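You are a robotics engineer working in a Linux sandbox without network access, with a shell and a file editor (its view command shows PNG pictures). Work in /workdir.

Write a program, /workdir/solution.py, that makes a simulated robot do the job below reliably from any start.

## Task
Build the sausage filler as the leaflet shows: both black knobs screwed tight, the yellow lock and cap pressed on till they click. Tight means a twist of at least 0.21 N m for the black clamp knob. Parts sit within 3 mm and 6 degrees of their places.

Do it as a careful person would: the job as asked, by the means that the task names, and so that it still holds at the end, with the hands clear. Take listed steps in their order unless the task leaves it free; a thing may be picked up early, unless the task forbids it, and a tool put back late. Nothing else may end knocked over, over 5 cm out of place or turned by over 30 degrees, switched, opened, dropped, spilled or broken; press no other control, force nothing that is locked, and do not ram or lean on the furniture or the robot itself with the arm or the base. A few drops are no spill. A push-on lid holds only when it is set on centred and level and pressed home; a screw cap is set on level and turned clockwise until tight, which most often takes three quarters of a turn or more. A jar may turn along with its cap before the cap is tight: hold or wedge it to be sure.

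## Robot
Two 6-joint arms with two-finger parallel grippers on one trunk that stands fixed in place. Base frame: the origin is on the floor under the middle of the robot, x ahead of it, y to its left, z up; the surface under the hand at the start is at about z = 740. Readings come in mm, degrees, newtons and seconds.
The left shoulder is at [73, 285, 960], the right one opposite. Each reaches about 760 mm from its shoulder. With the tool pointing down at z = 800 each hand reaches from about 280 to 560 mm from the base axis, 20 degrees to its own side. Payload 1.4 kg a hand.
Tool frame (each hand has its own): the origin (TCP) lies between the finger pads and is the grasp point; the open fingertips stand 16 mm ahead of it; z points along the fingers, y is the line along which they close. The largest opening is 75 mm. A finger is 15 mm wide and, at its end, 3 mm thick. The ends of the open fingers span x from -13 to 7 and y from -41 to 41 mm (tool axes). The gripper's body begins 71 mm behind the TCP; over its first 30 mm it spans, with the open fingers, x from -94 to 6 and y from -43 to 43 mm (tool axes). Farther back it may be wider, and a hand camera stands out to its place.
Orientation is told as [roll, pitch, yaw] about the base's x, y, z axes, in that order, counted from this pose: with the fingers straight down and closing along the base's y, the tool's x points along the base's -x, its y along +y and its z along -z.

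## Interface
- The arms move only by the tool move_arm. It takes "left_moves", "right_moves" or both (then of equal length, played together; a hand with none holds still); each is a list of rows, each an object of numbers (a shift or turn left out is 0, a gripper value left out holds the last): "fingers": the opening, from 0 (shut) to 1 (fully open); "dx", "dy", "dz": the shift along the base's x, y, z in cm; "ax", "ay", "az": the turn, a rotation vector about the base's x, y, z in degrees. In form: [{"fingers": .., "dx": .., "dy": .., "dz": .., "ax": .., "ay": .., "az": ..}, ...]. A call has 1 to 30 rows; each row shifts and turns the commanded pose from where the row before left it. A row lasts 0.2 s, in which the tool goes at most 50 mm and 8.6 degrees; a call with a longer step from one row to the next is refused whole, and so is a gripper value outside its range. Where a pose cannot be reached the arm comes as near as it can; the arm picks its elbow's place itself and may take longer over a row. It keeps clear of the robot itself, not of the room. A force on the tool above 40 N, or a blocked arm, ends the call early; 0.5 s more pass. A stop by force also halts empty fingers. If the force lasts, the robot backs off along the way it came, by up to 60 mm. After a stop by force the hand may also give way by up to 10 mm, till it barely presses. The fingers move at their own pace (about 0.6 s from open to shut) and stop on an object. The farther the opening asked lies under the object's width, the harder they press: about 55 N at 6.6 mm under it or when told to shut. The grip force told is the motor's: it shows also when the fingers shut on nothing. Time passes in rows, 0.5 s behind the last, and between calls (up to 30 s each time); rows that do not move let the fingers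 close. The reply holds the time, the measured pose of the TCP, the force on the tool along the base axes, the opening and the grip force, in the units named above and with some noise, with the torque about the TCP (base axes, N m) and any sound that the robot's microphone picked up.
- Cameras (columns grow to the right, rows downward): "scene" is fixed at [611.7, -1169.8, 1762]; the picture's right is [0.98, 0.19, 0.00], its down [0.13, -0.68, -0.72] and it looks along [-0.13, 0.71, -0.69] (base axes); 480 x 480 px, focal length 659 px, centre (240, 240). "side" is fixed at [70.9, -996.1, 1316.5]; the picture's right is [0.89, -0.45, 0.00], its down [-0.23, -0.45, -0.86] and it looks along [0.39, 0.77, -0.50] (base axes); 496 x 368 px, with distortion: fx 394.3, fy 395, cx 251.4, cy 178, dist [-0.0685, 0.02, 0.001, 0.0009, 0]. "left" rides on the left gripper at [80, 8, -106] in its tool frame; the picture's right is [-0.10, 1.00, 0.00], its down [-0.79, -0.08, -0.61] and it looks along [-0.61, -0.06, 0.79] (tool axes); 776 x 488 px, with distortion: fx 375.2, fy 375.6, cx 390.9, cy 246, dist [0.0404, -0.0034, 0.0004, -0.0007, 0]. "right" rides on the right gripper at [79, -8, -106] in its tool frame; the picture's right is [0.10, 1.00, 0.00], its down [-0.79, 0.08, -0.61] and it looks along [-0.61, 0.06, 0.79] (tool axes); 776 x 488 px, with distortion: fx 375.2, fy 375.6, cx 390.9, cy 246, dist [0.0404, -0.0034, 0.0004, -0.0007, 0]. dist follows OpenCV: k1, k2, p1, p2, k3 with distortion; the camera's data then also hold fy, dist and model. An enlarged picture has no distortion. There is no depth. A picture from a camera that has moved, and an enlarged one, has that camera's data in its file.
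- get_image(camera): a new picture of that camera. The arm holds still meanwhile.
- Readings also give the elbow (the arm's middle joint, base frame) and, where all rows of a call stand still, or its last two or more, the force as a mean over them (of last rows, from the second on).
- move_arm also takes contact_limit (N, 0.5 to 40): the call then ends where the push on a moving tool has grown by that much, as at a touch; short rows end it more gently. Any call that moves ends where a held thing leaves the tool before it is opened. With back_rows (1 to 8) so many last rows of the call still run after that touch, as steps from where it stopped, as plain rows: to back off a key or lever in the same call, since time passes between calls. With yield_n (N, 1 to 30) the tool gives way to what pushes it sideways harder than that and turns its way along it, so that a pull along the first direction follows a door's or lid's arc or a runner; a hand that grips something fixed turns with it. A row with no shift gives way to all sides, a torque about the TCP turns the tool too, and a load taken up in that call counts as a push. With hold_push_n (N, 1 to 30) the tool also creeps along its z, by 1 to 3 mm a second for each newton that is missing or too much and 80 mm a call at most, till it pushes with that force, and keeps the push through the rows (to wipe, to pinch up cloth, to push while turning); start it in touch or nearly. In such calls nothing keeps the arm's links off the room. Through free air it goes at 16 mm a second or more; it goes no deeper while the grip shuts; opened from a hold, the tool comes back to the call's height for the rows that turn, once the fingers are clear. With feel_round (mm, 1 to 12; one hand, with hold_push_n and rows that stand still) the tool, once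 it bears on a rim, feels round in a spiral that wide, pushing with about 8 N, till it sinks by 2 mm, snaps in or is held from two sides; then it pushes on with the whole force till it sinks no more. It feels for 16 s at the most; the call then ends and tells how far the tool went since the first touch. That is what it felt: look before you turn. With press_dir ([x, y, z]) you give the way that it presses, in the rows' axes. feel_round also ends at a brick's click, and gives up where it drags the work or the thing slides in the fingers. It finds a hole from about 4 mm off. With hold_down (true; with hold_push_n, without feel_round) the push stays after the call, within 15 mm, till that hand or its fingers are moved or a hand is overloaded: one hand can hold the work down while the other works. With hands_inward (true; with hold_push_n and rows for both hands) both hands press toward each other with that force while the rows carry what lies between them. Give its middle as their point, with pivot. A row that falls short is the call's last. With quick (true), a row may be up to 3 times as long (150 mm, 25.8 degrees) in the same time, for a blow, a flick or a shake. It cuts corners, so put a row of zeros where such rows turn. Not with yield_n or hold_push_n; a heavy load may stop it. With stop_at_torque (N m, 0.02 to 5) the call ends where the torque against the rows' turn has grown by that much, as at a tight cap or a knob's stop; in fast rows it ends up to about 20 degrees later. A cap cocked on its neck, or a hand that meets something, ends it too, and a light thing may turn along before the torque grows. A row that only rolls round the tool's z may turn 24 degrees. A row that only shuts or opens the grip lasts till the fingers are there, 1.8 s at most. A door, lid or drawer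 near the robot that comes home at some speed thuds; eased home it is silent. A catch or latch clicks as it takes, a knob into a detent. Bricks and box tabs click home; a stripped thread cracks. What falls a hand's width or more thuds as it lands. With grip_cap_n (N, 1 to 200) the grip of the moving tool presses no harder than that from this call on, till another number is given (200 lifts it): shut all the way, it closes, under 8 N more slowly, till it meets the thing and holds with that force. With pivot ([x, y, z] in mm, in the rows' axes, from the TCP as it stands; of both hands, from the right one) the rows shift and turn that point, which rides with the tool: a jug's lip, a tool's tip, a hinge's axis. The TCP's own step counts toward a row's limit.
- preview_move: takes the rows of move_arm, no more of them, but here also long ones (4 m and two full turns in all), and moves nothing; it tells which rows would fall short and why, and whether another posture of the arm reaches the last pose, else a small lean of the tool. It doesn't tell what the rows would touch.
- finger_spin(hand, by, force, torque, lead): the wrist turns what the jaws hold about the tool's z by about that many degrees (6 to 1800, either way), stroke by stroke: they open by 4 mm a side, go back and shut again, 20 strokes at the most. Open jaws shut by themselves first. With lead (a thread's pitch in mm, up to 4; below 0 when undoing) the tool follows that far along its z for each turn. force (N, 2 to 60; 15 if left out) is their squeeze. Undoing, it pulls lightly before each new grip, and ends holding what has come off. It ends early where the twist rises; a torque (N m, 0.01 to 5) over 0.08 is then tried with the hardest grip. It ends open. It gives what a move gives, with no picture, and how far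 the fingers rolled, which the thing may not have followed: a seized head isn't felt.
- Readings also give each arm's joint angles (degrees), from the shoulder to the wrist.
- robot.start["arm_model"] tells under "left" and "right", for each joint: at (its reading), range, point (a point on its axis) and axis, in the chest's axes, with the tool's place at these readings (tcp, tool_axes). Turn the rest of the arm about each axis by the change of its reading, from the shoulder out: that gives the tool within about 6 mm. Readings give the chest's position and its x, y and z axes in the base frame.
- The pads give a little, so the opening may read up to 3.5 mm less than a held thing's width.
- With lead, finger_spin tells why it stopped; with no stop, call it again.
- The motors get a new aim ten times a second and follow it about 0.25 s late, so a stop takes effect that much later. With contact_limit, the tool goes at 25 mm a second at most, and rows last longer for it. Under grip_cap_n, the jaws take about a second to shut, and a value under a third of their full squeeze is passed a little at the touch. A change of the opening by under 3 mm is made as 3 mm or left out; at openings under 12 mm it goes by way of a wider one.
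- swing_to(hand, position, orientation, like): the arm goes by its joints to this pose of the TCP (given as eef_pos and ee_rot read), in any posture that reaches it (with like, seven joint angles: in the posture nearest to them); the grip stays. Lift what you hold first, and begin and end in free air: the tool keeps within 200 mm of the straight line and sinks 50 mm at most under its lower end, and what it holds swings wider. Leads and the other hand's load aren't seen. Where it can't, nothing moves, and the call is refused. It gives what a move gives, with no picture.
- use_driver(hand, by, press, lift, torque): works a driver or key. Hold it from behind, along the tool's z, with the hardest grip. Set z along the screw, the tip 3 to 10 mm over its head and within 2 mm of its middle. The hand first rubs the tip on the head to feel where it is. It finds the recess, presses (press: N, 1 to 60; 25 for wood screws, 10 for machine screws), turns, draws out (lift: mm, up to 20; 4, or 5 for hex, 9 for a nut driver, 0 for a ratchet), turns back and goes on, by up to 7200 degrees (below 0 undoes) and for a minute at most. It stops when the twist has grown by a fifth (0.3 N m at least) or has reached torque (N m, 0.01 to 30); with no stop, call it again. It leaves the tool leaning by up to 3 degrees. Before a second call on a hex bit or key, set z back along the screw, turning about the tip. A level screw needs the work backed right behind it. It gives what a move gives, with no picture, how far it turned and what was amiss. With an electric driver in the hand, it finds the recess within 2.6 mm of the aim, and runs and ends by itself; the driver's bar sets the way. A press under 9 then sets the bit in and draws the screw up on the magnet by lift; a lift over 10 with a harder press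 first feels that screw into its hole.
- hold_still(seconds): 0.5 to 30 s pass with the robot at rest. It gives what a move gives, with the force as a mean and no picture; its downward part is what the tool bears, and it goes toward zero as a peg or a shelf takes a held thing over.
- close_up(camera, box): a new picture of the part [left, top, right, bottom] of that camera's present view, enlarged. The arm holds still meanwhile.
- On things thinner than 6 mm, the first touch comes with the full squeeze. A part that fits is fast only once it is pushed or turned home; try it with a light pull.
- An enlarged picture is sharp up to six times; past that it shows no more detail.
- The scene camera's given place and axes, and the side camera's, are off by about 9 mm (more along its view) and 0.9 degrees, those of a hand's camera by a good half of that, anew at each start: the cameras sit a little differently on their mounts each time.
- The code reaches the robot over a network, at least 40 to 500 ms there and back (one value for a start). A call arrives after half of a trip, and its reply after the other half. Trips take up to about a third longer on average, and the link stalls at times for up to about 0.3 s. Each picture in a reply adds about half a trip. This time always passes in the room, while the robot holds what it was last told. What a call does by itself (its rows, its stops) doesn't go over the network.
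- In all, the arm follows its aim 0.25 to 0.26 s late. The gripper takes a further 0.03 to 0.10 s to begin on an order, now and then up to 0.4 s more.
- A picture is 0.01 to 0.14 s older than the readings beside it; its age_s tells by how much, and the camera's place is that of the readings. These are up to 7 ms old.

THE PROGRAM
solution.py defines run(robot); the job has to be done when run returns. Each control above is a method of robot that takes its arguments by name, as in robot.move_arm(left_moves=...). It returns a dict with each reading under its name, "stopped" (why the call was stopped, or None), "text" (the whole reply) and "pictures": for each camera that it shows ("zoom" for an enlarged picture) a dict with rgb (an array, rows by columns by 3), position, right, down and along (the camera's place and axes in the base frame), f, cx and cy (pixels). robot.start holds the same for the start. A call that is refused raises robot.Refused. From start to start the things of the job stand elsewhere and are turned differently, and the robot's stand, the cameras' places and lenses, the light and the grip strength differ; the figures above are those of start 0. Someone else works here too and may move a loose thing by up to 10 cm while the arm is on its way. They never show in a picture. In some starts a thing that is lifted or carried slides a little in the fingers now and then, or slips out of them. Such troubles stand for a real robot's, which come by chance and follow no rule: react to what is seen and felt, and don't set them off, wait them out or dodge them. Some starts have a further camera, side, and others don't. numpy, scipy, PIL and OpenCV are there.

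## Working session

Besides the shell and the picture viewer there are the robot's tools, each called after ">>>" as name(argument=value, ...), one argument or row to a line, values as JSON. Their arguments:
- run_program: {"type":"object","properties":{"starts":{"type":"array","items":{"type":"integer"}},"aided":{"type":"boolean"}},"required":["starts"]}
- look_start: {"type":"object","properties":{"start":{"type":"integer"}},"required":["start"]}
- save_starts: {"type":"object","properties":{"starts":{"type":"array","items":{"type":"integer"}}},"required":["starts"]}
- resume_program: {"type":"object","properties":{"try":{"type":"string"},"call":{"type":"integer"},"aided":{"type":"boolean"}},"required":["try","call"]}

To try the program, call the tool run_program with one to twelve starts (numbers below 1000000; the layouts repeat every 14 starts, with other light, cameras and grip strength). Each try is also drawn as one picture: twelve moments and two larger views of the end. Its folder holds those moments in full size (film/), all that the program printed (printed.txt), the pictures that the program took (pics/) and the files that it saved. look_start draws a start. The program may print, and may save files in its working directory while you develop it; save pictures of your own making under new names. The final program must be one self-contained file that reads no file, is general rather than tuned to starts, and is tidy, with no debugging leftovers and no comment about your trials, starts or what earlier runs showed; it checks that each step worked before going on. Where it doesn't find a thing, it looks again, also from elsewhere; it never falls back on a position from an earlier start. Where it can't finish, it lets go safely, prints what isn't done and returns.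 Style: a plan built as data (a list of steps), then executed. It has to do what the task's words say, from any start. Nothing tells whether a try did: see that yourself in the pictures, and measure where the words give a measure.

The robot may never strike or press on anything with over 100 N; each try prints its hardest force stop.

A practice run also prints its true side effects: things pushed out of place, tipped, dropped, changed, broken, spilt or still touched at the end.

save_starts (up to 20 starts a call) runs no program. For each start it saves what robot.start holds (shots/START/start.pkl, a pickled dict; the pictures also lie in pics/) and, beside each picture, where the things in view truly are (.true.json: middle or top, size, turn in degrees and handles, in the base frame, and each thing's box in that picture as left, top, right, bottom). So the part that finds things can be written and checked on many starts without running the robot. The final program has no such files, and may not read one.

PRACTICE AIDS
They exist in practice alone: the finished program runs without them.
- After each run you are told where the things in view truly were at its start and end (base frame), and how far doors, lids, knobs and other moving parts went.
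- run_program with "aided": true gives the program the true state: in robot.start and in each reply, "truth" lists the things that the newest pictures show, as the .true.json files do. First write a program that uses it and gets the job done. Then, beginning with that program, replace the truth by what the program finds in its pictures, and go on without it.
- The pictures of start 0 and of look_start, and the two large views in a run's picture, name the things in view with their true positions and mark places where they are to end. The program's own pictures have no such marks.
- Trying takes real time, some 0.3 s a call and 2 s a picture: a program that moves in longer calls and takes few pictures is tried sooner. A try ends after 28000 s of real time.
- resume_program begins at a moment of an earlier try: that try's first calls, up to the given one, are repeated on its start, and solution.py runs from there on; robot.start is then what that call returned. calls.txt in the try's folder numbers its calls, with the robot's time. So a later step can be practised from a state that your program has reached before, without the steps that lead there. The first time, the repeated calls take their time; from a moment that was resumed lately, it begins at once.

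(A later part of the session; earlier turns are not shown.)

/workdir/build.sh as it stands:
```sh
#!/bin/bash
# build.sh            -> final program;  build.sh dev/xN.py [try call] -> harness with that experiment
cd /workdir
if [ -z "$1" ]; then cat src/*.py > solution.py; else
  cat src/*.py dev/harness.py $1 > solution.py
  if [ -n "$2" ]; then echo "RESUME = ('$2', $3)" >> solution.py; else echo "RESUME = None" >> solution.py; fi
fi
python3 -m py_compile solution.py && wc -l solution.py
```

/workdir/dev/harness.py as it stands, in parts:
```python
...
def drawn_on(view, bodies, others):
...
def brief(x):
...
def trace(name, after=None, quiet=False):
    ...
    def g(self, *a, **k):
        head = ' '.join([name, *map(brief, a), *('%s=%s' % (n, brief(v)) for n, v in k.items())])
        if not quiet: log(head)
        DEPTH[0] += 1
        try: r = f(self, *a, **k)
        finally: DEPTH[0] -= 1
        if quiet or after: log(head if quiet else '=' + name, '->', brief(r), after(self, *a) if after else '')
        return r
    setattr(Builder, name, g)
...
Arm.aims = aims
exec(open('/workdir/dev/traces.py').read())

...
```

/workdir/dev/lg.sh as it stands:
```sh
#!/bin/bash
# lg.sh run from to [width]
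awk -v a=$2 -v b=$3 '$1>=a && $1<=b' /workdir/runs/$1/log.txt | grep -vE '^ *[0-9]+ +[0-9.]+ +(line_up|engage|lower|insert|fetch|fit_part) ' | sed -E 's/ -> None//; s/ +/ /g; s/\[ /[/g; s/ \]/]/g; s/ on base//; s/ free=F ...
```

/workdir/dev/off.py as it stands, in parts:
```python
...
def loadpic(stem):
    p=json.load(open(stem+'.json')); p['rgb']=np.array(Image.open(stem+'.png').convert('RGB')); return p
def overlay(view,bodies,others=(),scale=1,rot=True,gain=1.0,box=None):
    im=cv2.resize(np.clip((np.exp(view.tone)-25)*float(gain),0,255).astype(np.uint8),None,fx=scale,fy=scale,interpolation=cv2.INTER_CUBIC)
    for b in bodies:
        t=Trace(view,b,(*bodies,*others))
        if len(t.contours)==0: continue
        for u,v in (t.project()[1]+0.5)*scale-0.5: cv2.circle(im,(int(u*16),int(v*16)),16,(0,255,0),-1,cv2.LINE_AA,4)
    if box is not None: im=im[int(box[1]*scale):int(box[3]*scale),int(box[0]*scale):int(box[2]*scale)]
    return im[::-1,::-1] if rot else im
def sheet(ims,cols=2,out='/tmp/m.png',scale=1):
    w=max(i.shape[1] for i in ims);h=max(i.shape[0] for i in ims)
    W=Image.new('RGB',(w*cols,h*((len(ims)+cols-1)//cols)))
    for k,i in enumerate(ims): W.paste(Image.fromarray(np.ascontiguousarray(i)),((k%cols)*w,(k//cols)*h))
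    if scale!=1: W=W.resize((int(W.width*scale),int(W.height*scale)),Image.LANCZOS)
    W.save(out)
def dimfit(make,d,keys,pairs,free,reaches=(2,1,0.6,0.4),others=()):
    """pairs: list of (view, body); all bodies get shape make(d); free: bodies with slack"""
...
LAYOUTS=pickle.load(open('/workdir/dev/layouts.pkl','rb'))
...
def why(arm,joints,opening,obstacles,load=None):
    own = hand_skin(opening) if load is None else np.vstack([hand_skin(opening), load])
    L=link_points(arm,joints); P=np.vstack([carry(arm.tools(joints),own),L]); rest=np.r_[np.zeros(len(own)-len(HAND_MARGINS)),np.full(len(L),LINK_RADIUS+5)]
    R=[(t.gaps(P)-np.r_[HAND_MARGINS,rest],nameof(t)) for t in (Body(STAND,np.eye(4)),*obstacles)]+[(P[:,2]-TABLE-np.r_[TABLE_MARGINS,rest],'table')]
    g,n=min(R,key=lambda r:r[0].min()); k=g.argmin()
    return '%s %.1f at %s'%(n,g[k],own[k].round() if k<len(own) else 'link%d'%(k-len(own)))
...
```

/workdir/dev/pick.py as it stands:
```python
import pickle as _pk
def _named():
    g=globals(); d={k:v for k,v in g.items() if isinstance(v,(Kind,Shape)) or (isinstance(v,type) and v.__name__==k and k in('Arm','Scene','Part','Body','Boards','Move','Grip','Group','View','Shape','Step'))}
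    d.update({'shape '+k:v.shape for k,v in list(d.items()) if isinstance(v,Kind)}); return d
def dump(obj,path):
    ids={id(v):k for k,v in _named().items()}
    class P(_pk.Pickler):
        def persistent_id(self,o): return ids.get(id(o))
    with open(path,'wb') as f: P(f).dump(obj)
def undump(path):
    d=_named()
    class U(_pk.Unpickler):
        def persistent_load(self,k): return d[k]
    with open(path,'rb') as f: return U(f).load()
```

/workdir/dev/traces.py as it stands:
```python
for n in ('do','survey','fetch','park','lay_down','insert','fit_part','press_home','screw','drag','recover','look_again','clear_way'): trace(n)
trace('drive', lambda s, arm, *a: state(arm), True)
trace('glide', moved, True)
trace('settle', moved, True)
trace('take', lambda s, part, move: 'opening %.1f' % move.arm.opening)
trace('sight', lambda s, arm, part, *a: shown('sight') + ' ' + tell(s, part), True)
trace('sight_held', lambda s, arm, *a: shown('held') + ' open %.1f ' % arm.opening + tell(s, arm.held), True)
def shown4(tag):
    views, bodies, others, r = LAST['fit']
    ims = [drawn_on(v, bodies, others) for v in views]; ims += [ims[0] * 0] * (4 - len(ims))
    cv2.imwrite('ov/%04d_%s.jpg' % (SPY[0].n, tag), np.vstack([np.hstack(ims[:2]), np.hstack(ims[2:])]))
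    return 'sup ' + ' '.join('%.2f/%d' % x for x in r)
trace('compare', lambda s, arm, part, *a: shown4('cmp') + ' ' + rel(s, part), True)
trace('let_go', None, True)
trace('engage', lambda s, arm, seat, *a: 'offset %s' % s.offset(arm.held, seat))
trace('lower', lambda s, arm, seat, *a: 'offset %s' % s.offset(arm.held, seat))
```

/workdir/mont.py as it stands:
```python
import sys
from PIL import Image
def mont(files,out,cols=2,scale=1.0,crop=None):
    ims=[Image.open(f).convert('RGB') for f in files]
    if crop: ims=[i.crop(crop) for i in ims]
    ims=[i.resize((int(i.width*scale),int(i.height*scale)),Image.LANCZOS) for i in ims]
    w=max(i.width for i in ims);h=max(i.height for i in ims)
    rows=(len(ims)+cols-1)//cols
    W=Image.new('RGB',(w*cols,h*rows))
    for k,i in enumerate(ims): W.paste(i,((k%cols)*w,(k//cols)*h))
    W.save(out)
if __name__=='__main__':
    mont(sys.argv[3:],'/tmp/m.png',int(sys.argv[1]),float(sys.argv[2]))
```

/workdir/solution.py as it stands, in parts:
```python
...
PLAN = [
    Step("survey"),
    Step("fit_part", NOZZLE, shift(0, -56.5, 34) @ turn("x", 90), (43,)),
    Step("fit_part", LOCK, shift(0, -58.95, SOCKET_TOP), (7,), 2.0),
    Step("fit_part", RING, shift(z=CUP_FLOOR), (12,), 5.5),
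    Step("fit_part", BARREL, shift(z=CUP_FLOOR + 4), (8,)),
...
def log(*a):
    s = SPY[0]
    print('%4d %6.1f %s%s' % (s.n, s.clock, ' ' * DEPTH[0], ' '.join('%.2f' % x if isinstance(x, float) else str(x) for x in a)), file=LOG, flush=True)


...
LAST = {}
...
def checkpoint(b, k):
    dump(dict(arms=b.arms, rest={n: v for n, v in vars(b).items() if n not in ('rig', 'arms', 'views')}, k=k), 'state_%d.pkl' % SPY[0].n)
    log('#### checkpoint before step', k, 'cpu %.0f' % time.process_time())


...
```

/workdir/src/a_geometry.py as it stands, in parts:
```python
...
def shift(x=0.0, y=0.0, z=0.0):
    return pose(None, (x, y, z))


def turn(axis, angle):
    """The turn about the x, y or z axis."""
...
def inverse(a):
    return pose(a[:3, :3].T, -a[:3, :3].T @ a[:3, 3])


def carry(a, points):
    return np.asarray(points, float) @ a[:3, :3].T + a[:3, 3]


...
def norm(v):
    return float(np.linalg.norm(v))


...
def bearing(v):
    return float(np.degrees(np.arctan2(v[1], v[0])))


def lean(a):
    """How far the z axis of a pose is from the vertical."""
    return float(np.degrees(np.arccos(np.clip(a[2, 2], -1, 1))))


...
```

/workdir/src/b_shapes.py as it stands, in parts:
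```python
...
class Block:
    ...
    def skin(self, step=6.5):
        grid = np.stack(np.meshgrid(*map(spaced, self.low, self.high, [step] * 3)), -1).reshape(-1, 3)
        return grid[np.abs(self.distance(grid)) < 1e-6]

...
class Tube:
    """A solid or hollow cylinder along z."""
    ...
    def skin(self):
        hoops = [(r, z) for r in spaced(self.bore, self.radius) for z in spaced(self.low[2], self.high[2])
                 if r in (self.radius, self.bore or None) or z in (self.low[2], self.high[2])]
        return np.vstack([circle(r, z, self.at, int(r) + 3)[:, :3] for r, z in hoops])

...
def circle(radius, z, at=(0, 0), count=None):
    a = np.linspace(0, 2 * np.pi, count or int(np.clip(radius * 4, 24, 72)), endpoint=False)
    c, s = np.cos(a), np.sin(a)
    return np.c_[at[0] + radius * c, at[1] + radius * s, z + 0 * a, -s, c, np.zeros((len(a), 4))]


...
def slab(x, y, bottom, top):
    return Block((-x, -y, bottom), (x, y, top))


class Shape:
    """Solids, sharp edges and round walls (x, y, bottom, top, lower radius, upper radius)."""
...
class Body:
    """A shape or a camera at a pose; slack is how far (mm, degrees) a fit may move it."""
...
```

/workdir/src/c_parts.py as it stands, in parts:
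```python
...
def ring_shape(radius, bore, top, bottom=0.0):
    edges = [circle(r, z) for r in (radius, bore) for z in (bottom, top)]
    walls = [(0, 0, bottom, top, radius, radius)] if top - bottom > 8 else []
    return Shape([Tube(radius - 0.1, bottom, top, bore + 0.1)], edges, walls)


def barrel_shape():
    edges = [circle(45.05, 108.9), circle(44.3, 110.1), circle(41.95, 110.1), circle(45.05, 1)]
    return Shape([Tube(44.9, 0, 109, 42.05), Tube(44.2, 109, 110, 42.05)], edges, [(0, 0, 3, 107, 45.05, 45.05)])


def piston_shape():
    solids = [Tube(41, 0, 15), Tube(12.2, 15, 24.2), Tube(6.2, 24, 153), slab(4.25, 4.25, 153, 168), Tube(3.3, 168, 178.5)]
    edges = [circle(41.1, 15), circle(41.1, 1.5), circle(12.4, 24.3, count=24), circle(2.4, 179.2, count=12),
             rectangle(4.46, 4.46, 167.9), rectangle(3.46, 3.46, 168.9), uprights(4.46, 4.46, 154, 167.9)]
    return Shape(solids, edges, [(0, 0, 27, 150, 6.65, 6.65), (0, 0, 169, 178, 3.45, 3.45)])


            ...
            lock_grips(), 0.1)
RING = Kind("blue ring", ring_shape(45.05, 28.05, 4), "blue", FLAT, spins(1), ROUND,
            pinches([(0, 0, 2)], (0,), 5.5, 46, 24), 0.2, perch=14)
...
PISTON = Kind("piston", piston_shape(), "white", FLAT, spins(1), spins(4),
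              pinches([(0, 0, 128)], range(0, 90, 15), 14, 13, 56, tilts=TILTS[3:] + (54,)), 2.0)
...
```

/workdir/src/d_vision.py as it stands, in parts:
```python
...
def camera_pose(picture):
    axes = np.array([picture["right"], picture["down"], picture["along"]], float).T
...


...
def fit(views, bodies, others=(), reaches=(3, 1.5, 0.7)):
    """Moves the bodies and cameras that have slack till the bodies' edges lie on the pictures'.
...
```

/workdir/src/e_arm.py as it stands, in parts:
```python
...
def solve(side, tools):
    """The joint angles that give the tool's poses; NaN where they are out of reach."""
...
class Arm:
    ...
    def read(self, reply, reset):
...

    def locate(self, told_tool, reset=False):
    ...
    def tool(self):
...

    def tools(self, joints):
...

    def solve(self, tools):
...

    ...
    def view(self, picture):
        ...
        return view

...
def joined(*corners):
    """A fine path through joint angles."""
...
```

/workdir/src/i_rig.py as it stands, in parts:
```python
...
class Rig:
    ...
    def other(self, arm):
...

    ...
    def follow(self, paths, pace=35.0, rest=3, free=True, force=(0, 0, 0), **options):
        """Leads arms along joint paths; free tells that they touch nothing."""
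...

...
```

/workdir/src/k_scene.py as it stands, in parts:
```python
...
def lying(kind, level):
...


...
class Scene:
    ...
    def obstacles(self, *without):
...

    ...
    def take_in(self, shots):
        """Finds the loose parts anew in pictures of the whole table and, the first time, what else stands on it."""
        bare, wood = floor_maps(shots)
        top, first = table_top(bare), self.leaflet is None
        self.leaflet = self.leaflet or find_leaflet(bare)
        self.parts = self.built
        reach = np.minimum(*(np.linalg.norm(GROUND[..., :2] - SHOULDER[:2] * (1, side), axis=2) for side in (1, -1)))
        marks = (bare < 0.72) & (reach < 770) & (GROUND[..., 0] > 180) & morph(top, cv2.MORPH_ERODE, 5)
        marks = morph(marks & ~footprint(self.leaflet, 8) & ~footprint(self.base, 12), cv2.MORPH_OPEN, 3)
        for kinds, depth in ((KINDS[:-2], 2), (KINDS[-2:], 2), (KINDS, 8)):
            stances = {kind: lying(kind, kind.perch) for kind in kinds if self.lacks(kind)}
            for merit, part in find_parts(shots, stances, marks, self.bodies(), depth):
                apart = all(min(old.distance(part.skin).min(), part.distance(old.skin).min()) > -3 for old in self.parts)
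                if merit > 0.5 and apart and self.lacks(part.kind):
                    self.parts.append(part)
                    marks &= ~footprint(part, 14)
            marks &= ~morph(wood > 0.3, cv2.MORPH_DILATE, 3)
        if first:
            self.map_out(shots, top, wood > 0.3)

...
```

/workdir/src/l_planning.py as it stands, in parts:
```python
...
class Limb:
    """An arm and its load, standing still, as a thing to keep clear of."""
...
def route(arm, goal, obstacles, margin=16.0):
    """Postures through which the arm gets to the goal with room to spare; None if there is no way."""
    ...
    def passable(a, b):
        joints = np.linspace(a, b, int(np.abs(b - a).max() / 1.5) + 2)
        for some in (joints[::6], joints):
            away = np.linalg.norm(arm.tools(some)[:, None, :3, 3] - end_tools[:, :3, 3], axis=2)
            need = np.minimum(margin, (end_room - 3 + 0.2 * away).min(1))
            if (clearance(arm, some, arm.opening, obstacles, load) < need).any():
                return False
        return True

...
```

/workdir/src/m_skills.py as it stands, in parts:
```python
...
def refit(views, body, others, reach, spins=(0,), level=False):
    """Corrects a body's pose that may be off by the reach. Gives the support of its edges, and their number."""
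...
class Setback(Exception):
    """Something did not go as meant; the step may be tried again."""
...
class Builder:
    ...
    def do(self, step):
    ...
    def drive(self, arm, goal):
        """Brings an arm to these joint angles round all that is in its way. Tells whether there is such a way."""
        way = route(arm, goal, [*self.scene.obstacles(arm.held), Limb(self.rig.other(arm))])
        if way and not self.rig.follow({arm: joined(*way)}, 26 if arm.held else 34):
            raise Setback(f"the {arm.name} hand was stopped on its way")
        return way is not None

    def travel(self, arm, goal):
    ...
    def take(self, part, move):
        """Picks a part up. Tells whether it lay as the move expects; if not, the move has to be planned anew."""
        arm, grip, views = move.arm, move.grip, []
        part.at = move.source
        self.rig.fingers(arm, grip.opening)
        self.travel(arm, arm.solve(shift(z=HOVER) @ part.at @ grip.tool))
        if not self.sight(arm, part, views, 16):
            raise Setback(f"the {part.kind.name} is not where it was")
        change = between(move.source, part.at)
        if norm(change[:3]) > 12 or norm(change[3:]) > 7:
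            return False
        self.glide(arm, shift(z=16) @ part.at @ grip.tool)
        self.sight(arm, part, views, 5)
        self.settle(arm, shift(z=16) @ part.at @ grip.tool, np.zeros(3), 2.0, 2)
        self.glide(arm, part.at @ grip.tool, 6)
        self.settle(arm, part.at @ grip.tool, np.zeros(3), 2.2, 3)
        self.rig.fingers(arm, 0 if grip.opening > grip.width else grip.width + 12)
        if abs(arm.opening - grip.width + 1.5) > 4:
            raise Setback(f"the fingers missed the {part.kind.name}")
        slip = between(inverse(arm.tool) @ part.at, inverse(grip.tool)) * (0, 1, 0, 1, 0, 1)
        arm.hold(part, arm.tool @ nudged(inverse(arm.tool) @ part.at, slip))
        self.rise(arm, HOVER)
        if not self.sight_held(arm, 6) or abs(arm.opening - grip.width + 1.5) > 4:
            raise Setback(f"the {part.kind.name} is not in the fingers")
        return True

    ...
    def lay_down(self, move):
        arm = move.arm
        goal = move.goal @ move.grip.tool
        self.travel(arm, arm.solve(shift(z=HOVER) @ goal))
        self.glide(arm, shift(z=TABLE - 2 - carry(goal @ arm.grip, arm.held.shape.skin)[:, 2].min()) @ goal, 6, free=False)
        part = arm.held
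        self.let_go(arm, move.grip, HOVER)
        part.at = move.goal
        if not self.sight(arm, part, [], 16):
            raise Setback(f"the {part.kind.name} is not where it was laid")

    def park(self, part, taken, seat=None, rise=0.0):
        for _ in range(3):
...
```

View /tmp/m.png

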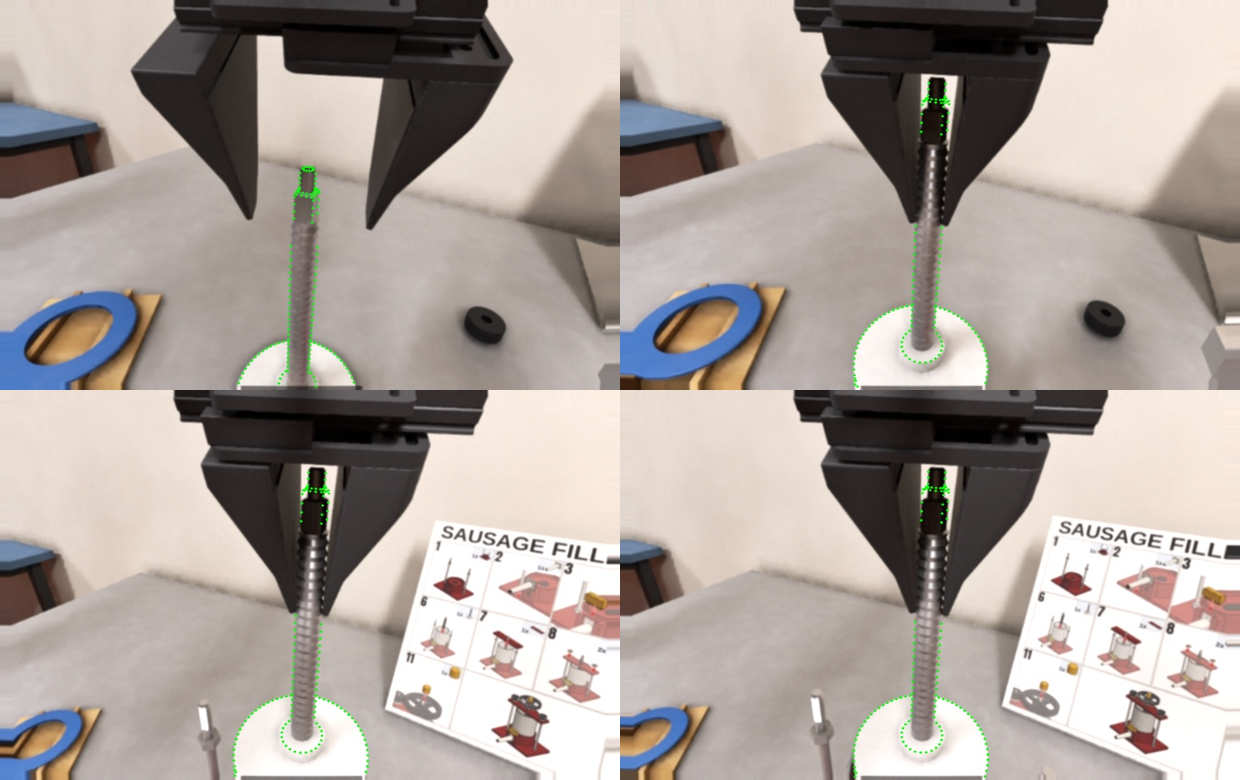

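```bash
cd /workdir && export OMP_NUM_THREADS=1 OPENBLAS_NUM_THREADS=1 && cat > dev/t12.py <<'E'
exec(open('dev/off.py').read()); exec(open('dev/pick.py').read())
D=undump('runs/020_start11/state_129.pkl'); arm=D['arms'][1]; S=D['rest']['scene']
P=[p for p in S.parts if p.kind is PISTON][0]
def piston(d):
    return Shape([Tube(d['r']-.1,0,d['h']),Tube(d['rb']-.1,0,d['hb']),Tube(6,0,153),slab(4.25,4.25,153,167),Tube(d['rp']-.1,0,d['top']-1)],
      [circle(d['r'],d['h'],count=60),circle(d['rb'],d['hb'],count=24),circle(d['rt'],d['top'],count=12)],
      [(0,0,27,90,d['rs'],d['rs']),(0,0,90,150,d['rs2'],d['rs2']),(0,0,170,177,d['rp'],d['rp'])])
import re
files=sorted(glob.glob('runs/020_start11/pics/*.json')); print([f.split('/')[-1][:-5] for f in files])
pairs=[]; b=Body(PISTON.shape,shift(*P.at[:2,3],740)@turn('z',P.at[0,0]*0+9),(4,4,2,.15,.15,.1))
for f in files:
    n=int(f.split('/')[-1][:3])
    p=loadpic(f[:-5]); arm.opening=55.8; arm.locate(camera_pose(p)@inverse(arm.told_mount),True)
    if norm(arm.tool[:2,3]-P.at[:2,3])<25 and len(pairs)<3:
        v=arm.view(p); print(n,arm.tool[:3,3]); pairs.append((v,b))
print(refit([v for v,_ in pairs],b,[],10,level=True), b.at[:3,3], lean(b.at))
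d=dict(r=41.1,h=15,rb=12.4,hb=24.3,rs=6.5,rs2=6.5,rp=3.45,rt=2.4,top=179.2)
dimfit(piston,d,['rs','rs2','rp','top','rb'],pairs,[b]); print(b.at[:3,3],lean(b.at))
sheet([overlay(v,[b],scale=2,box=(250,0,530,488)) for v,_ in pairs],3)
E
python3 dev/t12.py
```

```text
['116_zoom', '120_zoom', '123_zoom', '133_zoom', '137_right', '138_zoom', '139_zoom', '144_right', '145_zoom', '146_zoom', '153_right', '154_zoom', '155_zoom', '160_right', '161_zoom', '164_zoom', '168_right', '170_right', '176_right', '179_right', '180_zoom', '181_right', '183_right', '184_zoom', '185_right', '189_right', '190_zoom', '191_right', '198_right', '199_zoom', '200_right', '203_right', '204_zoom', '206_right', '210_right', '211_zoom', '212_right', '216_right', '217_zoom', '219_right', '222_right', '223_zoom', '224_right', '233_right', '234_zoom', '235_right', '243_right', '244_zoom', '245_right', '253_right', '254_zoom', '255_right']
164 [461.37 -57.64 911.58]
168 [463.98 -62.08 907.74]
170 [461.23 -60.29 890.92]
(0.5036228612506711, 436) [468.82 -57.07 738.97] 0.09841625613317752
{'rs': 6.8, 'rs2': 6.57, 'rp': 3.26, 'top': 175.43, 'rb': 12.65} rms px 0.43
[465.53 -58.38 743.25] 0.6157597795054272
```

View /tmp/m.png

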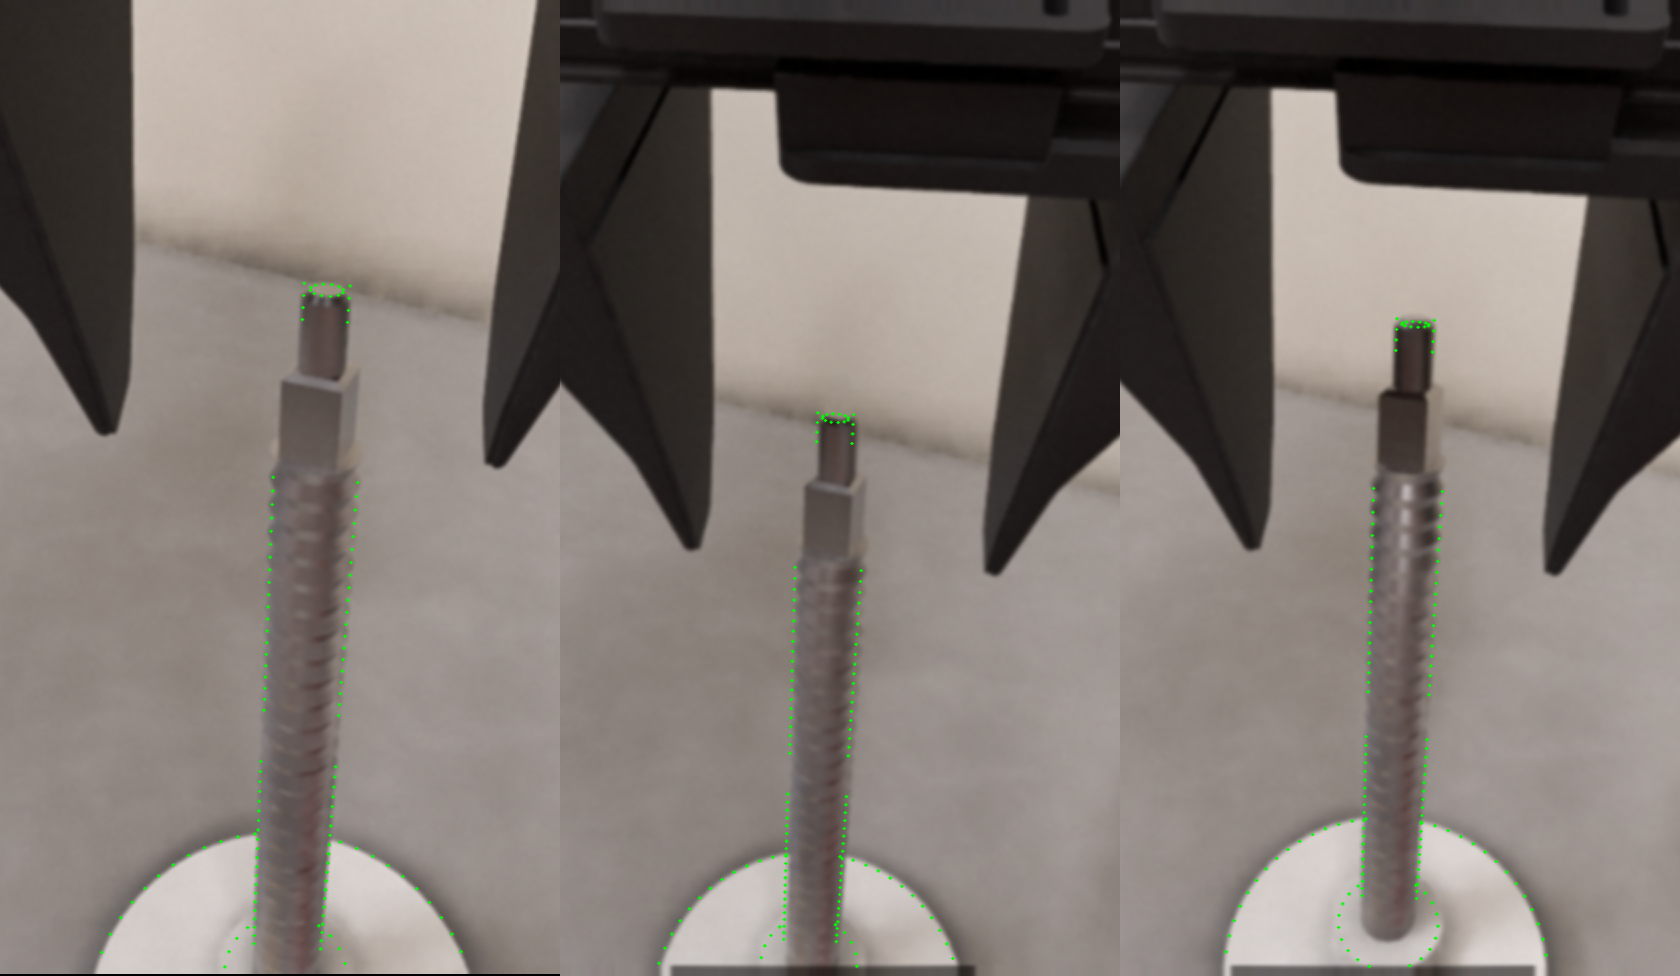

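```bash
cd /workdir && python3 - <<'E'
import re
def sub(f,a,b,c=1):
    s=open(f).read(); assert s.count(a)>=1,(f,a); open(f,'w').write(s.replace(a,b) if c==0 else s.replace(a,b,c))
sub('src/c_parts.py','(0, 0, 27, 150, 6.65, 6.65)','(0, 0, 27, 150, 6.55, 6.55)')
sub('src/k_scene.py','''                    self.parts.append(part)
''','''                    part.at[2, 3] = stances[part.kind][0, 2, 3]
                    self.parts.append(part)
''')
sub('src/m_skills.py','''        if norm(change[:3]) > 12 or norm(change[3:]) > 7:
            return False
''','''        if norm(change[:3]) > 12 or norm(change[3:]) > 7:
            part.at = shift(z=-change[2]) @ part.at
            return False
''')
sub('src/m_skills.py','''            raise Setback(f"the {part.kind.name} is not where it was laid")
''','''            raise Setback(f"the {part.kind.name} is not where it was laid")
        part.at[2, 3] = move.goal[2, 3]
''')
E
cat > dev/sub.py <<'E'
def sub(f,a,b):
    f='/workdir/'+f; s=open(f).read(); assert s.count(a)==1,(f,s.count(a),a); open(f,'w').write(s.replace(a,b))
def swap(f,a,z,b):
    """replace from marker a up to (not including) marker z"""
    f='/workdir/'+f; s=open(f).read(); assert s.count(a)==1,(f,s.count(a),a); i=s.index(a); j=len(s) if z is None else s.index(z,i+1); open(f,'w').write(s[:i]+b+s[j:])
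E
cat > dev/x1.py <<'E'
def experiment(b, first):
    for p in b.scene.loose: p.at[2, 3] = lying(p.kind, p.kind.perch)[0, 2, 3]
    for k in range(3, 9):
        LAST['k'] = k
        try: b.do(PLAN[k])
        except Setback as e:
            log('SKIP', e); print('skip', k, e)
            if any(a.held for a in b.arms): raise
        checkpoint(b, k + 1)
E
grep -n "call\|^ *90" runs/019_start11/calls.txt | head -3; ls runs/019_start11/*.pkl; grep RESUME runs/020_start11/solution.py | tail -1; ./build.sh dev/x1.py 019_start11 90
```

```text
90:90 223.6 s close_up
runs/019_start11/state_225.pkl
runs/019_start11/state_55.pkl
runs/019_start11/state_90.pkl
RESUME = ('019_start11', 90)
2291 solution.py
```

>>> resume_program(
  try="019_start11",
  call=90,
  aided=true,
)

```text
start 11: the program ran to its end; ended at 252 s after 10 calls; force stops 0; side effects: wf seal is still touched; picture: runs/021_start11/film.png
truly, at the start (base frame, mm): sausage filler base middle [414.0, -232.0, 841.0], turned -88.0 degrees; filling nozzle middle [267.0, -185.0, 753.0], turned 42.0 degrees; blue sealing ring middle [415.0, 120.0, 756.0], turned -56.0 degrees; filler barrel middle [607.0, 8.0, 795.0], turned -25.0 degrees; piston middle [462.0, -57.0, 829.0], turned 9.0 degrees; red bridge middle [426.0, -445.0, 761.0], turned -114.0 degrees; nylon washer middle [534.0, -494.0, 742.0], turned 170.0 degrees; nylon washer middle [251.0, -303.0, 742.0], turned -11.0 degrees; hand wheel middle [494.0, -610.0, 747.0], turned -102.0 degrees; yellow nozzle lock middle [219.0, 112.0, 746.0], turned -56.0 degrees; black clamp knob middle [201.0, -453.0, 748.0], turned -109.0 degrees; black clamp knob middle [600.0, -172.0, 748.0], turned -68.0 degrees; yellow spindle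 cap middle [344.0, -391.0, 748.0], turned 19.0 degrees; washer rest middle [290.0, -390.0, 747.0], turned -90.0 degrees; nozzle rest middle [330.0, -30.0, 748.0], turned -90.0 degrees; lock rest middle [290.0, 60.0, 746.0], turned -90.0 degrees
truly, at the end (base frame, mm): sausage filler base middle [414.0, -232.0, 841.0], turned -88.0 degrees; filling nozzle middle [318.0, -236.0, 773.0], turned -88.0 degrees; blue sealing ring middle [413.0, 119.0, 785.0], turned -59.0 degrees; filler barrel middle [607.0, 8.0, 795.0], turned -25.0 degrees; piston middle [462.0, -57.0, 829.0], turned 9.0 degrees; red bridge middle [426.0, -445.0, 761.0], turned -114.0 degrees; nylon washer middle [534.0, -494.0, 742.0], turned 170.0 degrees; nylon washer middle [251.0, -303.0, 742.0], turned -11.0 degrees; hand wheel middle [494.0, -610.0, 747.0], turned -102.0 degrees; yellow nozzle lock middle [219.0, 112.0, 746.0], turned -56.0 degrees; black clamp knob middle [201.0, -453.0, 748.0], turned -109.0 degrees; black clamp knob middle [600.0, -172.0, 748.0], turned -68.0 degrees; yellow spindle cap middle [344.0, -391.0, 748.0], turned 19.0 degrees; seal board middle [421.0, 127.0, 747.0], turned -66.0 degrees; lock rest middle [290.0, 60.0, 746.0], turned -90.0 degrees; nozzle rest middle [330.0, -30.0, 748.0], turned -90.0 degrees
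skip 3 there is no free way for the right hand
CRASH Setback('there is no free way for the right hand')
calls 100 clock 251 cpu 9
```

```bash
cd /workdir && dev/lg.sh 021_start11 0 400 200 | head -20; ls runs/021_start11/ov; python3 mont.py 2 0.7 runs/021_start11/ov/*.jpg
```

```text
 90 223.6 do fit_part blue ring
 90 223.6 take blue ring Move(right tilt 28->26 cost 2.7)
 92 233.7 drive right [46.6 61.3 53.8 44.3 71.6 -39.8] -> True q [46 61 55 44 72 -40] F [-9 -8 1]
 93 233.7 sight right blue ring  16 -> True sup 0.62/214 err [1.7 2.7 1.6] est [-356.5 11 18.7] true [-351.8 8.3 16] tilt 1.6/0 yaw 89.9/-56.0
 94 237 glide right [416.5 117.3 785] -> True miss [0.3 0.8 0.4 0.4 -0.1 -0.1] F [-3 -4 3]
 95 237 sight right blue ring  5 -> True sup 0.63/400 err [1.7 2.2 1.9] est [-356 10.9 19.1] true [-351.8 8.3 16] tilt 1.6/0 yaw 89.9/-56.0
 95 237 settle right [416.5 116.8 785.4] [0 0 0] 2.00 2 miss [-0.4 -0.1 0.8 0.4 -0.1 -0] F [-3 -4 3]
 96 240.4 glide right [416.5 116.8 769.4] 6 -> True miss [-0.6 -3.2 -3.8 -0.4 0.3 -0.2] F [-0 -1 3]
 97 242.2 settle right [416.5 116.8 769.4] [0 0 0] 2.20 3 miss [-0 -0.3 1 -0.1 0 -0.1] F [-5 -3 3]
 100 251.1 sight_held right 6 -> True sup 0.68/161 open 44.5 err [1.8 2.1 2.9] est [-354.9 8.9 49] true [-350.8 6.3 45] tilt 1.0/1 yaw 89.7/-59.0
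 100 251.1 =take -> True opening 44.5
 100 251.1 drive right [9.9 17.2 123.7 13.1 87.2 -7.1] -> False q [46 63 53 45 71 -40] F [-1 -1 -4]
 100 251.1 SKIP there is no free way for the right hand
 100 251.1 CRASH Traceback (most recent call last):
 100 251.1 #### checkpoint before step 3 cpu 9
0093_sight.jpg
0095_sight.jpg
0100_held.jpg
```

View /tmp/m.png

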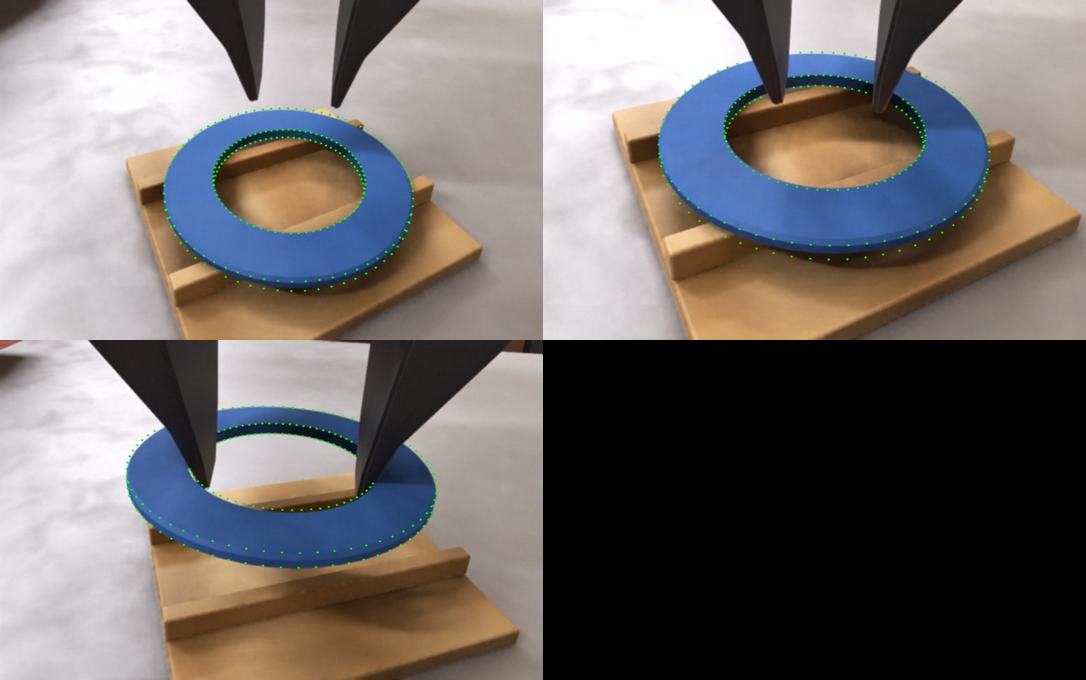

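```bash
cd /workdir && export OMP_NUM_THREADS=1 OPENBLAS_NUM_THREADS=1 && cat > dev/t12.py <<'E'
exec(open('dev/off.py').read()); exec(open('dev/pick.py').read())
print([(t['name'],t['centre'],t['yaw']) for t in (LAYOUTS[11].values() if isinstance(LAYOUTS[11],dict) else LAYOUTS[11]) if 'seal' in t['name']])
D=undump('runs/021_start11/state_100.pkl'); arm=D['arms'][1]; S=D['rest']['scene']
print(S.rests[RING].at[:3,3],bearing(S.rests[RING].at[:,0]))
goal=np.array([9.9,17.2,123.7,13.1,87.2,-7.1]); ob=[*S.obstacles(arm.held),Limb(D['arms'][0])]
load=carry(arm.grip,arm.held.shape.skin[:350])
for z in (0,20,45,70,100,130,170):
    print(z,why(arm,arm.solve(shift(z=z)@arm.tools(goal)),arm.opening,ob,load))
for m in (16,10,5):
    t=time.time(); w=route(arm,goal,ob,m); print(m,w and len(w),time.time()-t)
def ring(d):
    return Shape([Tube(d['r']-.1,1,d['z1'],d['ri']+.1),Tube(d['rt']-.1,0,4,d['ri']+.1)],[circle(d['rt'],4),circle(d['r'],d['z1']),circle(d['r'],d['z0']),circle(d['ri'],4),circle(d['ri'],d['zi'])])
files=sorted(glob.glob('runs/021_start11/pics/*.json')); print([f.split('/')[-1][:-5] for f in files])
d=dict(r=45,rt=44,ri=28,z1=3,z0=1,zi=0); b=Body(ring(d),shift(416.7,122.2,755.9),(4,4,2,.15,.15,.1)); pairs=[]; arm.held=None
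for f in files[-3:-1]:
    p=loadpic(f[:-5]); arm.opening=24; arm.locate(camera_pose(p)@inverse(arm.told_mount),True); v=arm.view(p); pairs.append((v,b)); print(arm.tool[:3,3])
print(refit([v for v,_ in pairs],b,[],10,level=True), b.at[:3,3], lean(b.at))
dimfit(ring,d,['rt','ri','z1','z0','zi'],pairs,[b]); print(b.at[:3,3],lean(b.at),fit([v for v,_ in pairs],[b],reaches=(.7,)))
sheet([overlay(v,[b],scale=2,box=(100,0,700,400)) for v,_ in pairs[1:]],1)
E
python3 dev/t12.py
```

```text
[('blue sealing ring', [415.0, 120.0, 756.0], -56.0)]
[414.94 122.99 740.  ] 29.875826254378342
0 BASE 5.6 at [-57.  49. -66.]
20 BASE 6.7 at [-16. -49. -66.]
45 BASE 10.3 at [-16. -49. -66.]
70 BASE 12.9 at [-17. -48. -56.]
100 BASE 19.6 at [ 10. -42.   4.]
130 BASE 23.3 at [-10.  44.  17.]
170 Limb 31.0 at link0
16 None 1.7723023891448975
10 None 5.621973514556885
5 4 2.9538540840148926
['117_zoom', '120_zoom', '123_zoom', '129_zoom']
[417.39 114.77 809.47]
[415.59 117.82 783.88]
(0.47212198528457755, 528) [415.52 121.79 756.37] 0.09790490128825938
{'rt': 43.94, 'ri': 28.0, 'z1': 3.03, 'z0': 1.02, 'zi': 0.14} rms px 0.34
[415.24 122.94 755.66] 0.7896630470144533 [(0.5323807864674158, 529)]
```

View /tmp/m.png

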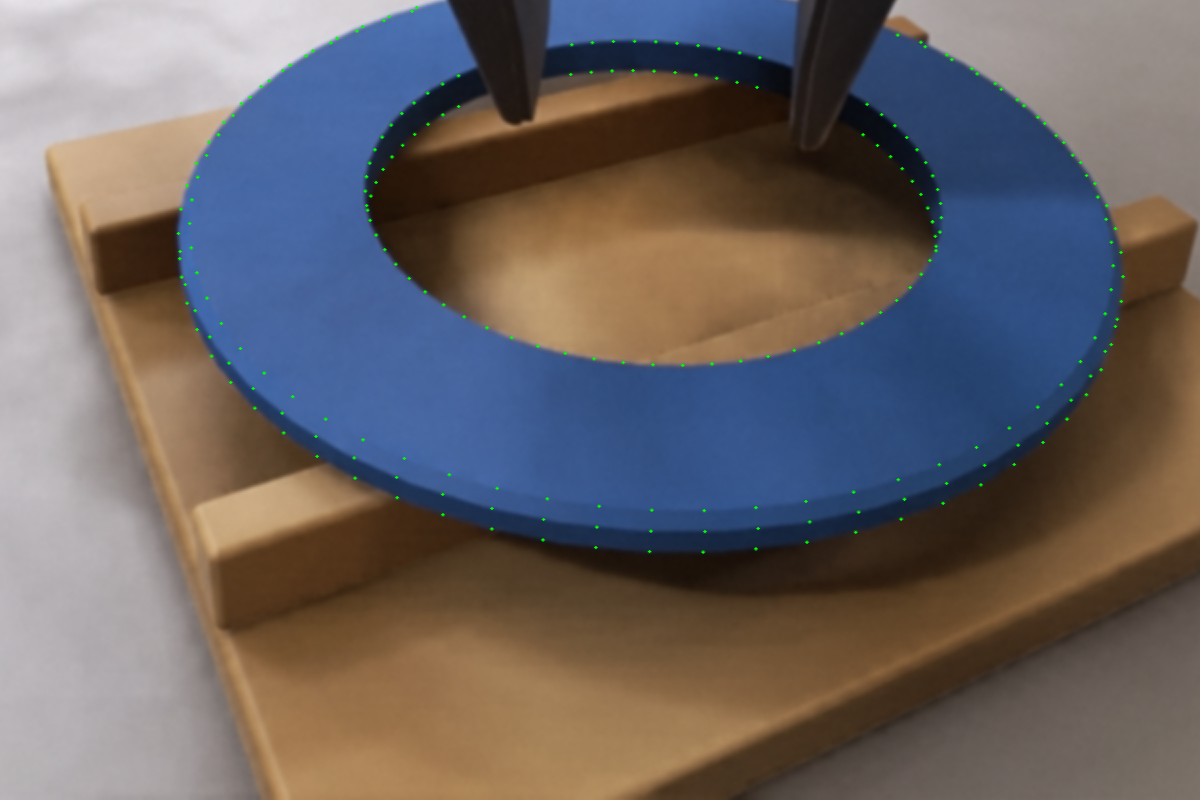

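```bash
cd /workdir && python3 - <<'E'
exec(open('dev/sub.py').read())
sub('src/c_parts.py','''def barrel_shape():''','''def seal_shape():
    return Shape([Tube(44.7, 1, 3.2, 28.1)], [circle(44.85, 3.3), circle(45, 1), circle(28, 4), circle(28, 0.1)])


def barrel_shape():''')
sub('src/c_parts.py','ring_shape(45.05, 28.05, 4)','seal_shape()')
sub('src/c_parts.py','Shape([Tube(44.7, 1, 3.2, 28.1)]','Shape([Tube(44.7, 1, 3.2, 28.1), Tube(43.9, 0, 3.9, 28.1)]')
sub('src/l_planning.py','end_room - 3 + 0.2 * away','end_room - 3 + 0.1 * away')
sub('src/m_skills.py','''        way = route(arm, goal, [*self.scene.obstacles(arm.held), Limb(self.rig.other(arm))])
        if way and not self.rig.follow({arm: joined(*way)}, 26 if arm.held else 34):
            raise Setback(f"the {arm.name} hand was stopped on its way")
        return way is not None
''','''        for margin, pace in ((16, 26 if arm.held else 34), (4, 14)):
            way = route(arm, goal, [*self.scene.obstacles(arm.held), Limb(self.rig.other(arm))], margin)
            if way and not self.rig.follow({arm: joined(*way)}, pace):
                raise Setback(f"the {arm.name} hand was stopped on its way")
            if way:
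                return True
        return False
''')
E
./build.sh dev/x1.py 019_start11 90
```

```text
2298 solution.py
```

>>> resume_program(
  try="019_start11",
  call=90,
  aided=true,
)

```text
start 11: the program ran to its end; ended at 277 s after 20 calls; force stops 0; side effects: wf seal is still touched; picture: runs/022_start11/film.png
truly, at the start (base frame, mm): sausage filler base middle [414.0, -232.0, 841.0], turned -88.0 degrees; filling nozzle middle [267.0, -185.0, 753.0], turned 42.0 degrees; blue sealing ring middle [415.0, 120.0, 756.0], turned -56.0 degrees; filler barrel middle [607.0, 8.0, 795.0], turned -25.0 degrees; piston middle [462.0, -57.0, 829.0], turned 9.0 degrees; red bridge middle [426.0, -445.0, 761.0], turned -114.0 degrees; nylon washer middle [534.0, -494.0, 742.0], turned 170.0 degrees; nylon washer middle [251.0, -303.0, 742.0], turned -11.0 degrees; hand wheel middle [494.0, -610.0, 747.0], turned -102.0 degrees; yellow nozzle lock middle [219.0, 112.0, 746.0], turned -56.0 degrees; black clamp knob middle [201.0, -453.0, 748.0], turned -109.0 degrees; black clamp knob middle [600.0, -172.0, 748.0], turned -68.0 degrees; yellow spindle cap middle [344.0, -391.0, 748.0], turned 19.0 degrees; washer rest middle [290.0, -390.0, 747.0], turned -90.0 degrees; nozzle rest middle [330.0, -30.0, 748.0], turned -90.0 degrees; lock rest middle [290.0, 60.0, 746.0], turned -90.0 degrees
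truly, at the end (base frame, mm): sausage filler base middle [414.0, -232.0, 841.0], turned -88.0 degrees; filling nozzle middle [318.0, -236.0, 773.0], turned -88.0 degrees; blue sealing ring middle [415.0, -233.0, 819.0], turned -126.0 degrees; filler barrel middle [607.0, 8.0, 795.0], turned -25.0 degrees; piston middle [462.0, -57.0, 829.0], turned 9.0 degrees; red bridge middle [426.0, -445.0, 761.0], turned -114.0 degrees; nylon washer middle [534.0, -494.0, 742.0], turned 170.0 degrees; nylon washer middle [251.0, -303.0, 742.0], turned -11.0 degrees; hand wheel middle [494.0, -610.0, 747.0], turned -102.0 degrees; yellow nozzle lock middle [219.0, 112.0, 746.0], turned -56.0 degrees; black clamp knob middle [201.0, -453.0, 748.0], turned -109.0 degrees; black clamp knob middle [600.0, -172.0, 748.0], turned -68.0 degrees; yellow spindle cap middle [344.0, -391.0, 748.0], turned 19.0 degrees; nozzle rest middle [330.0, -30.0, 748.0], turned -90.0 degrees; washer rest middle [290.0, -390.0, 747.0], turned -90.0 degrees; bridge rest middle [426.0, -445.0, 748.0], turned -114.0 degrees
CRASH ValueError('all the input array dimensions except for the concatenation axis must match exactly, but along dimension 0, the array at index 0 has size 488 and the array at index 1 has size 487')
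calls 110 clock 274 cpu 7
```

```bash
cd /workdir && python3 - <<'E'
exec(open('dev/sub.py').read())
sub('dev/traces.py','ims = [drawn_on(v, bodies, others) for v in views]','ims = [cv2.resize(drawn_on(v, bodies, others), (776, 488)) for v in views]')
sub('dev/harness.py',"""        if quiet or after: log(head if quiet else '=' + name, '->', brief(r), after(self, *a) if after else '')
""","""        try: more = after(self, *a) if after else ''
        except Exception as e: more = 'TRACE ' + repr(e)
        if quiet or after: log(head if quiet else '=' + name, '->', brief(r), more)
""")
E
./build.sh dev/x1.py 019_start11 90
```

```text
2300 solution.py
```

>>> resume_program(
  try="019_start11",
  call=90,
  aided=true,
)

```text
start 11: the program ran to its end; ended at 505 s after 150 calls; force stops 0; side effects: wf piston is still touched; picture: runs/023_start11/film.png
truly, at the start (base frame, mm): sausage filler base middle [414.0, -232.0, 841.0], turned -88.0 degrees; filling nozzle middle [267.0, -185.0, 753.0], turned 42.0 degrees; blue sealing ring middle [415.0, 120.0, 756.0], turned -56.0 degrees; filler barrel middle [607.0, 8.0, 795.0], turned -25.0 degrees; piston middle [462.0, -57.0, 829.0], turned 9.0 degrees; red bridge middle [426.0, -445.0, 761.0], turned -114.0 degrees; nylon washer middle [534.0, -494.0, 742.0], turned 170.0 degrees; nylon washer middle [251.0, -303.0, 742.0], turned -11.0 degrees; hand wheel middle [494.0, -610.0, 747.0], turned -102.0 degrees; yellow nozzle lock middle [219.0, 112.0, 746.0], turned -56.0 degrees; black clamp knob middle [201.0, -453.0, 748.0], turned -109.0 degrees; black clamp knob middle [600.0, -172.0, 748.0], turned -68.0 degrees; yellow spindle cap middle [344.0, -391.0, 748.0], turned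 19.0 degrees; washer rest middle [290.0, -390.0, 747.0], turned -90.0 degrees; nozzle rest middle [330.0, -30.0, 748.0], turned -90.0 degrees; lock rest middle [290.0, 60.0, 746.0], turned -90.0 degrees
truly, at the end (base frame, mm): sausage filler base middle [414.0, -232.0, 841.0], turned -88.0 degrees; filling nozzle middle [318.0, -236.0, 773.0], turned -88.0 degrees; blue sealing ring middle [419.0, -231.0, 797.0], turned -127.0 degrees; filler barrel middle [607.0, 8.0, 795.0], turned -25.0 degrees; piston middle [418.0, -231.0, 1002.0], turned 3.0 degrees; red bridge middle [426.0, -445.0, 761.0], turned -114.0 degrees; nylon washer middle [534.0, -494.0, 742.0], turned 170.0 degrees; nylon washer middle [251.0, -303.0, 742.0], turned -11.0 degrees; hand wheel middle [494.0, -610.0, 747.0], turned -102.0 degrees; yellow nozzle lock middle [219.0, 112.0, 746.0], turned -56.0 degrees; black clamp knob middle [201.0, -453.0, 748.0], turned -109.0 degrees; black clamp knob middle [600.0, -172.0, 748.0], turned -68.0 degrees; yellow spindle cap middle [344.0, -391.0, 748.0], turned 19.0 degrees; nozzle rest middle [330.0, -30.0, 748.0], turned -90.0 degrees; lock rest middle [290.0, 60.0, 746.0], turned -90.0 degrees; washer rest middle [290.0, -390.0, 747.0], turned -90.0 degrees
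skip 4 the barrel is not where it was
skip 5 the piston does not go in
CRASH Setback('the piston does not go in')
calls 240 clock 505 cpu 25
```

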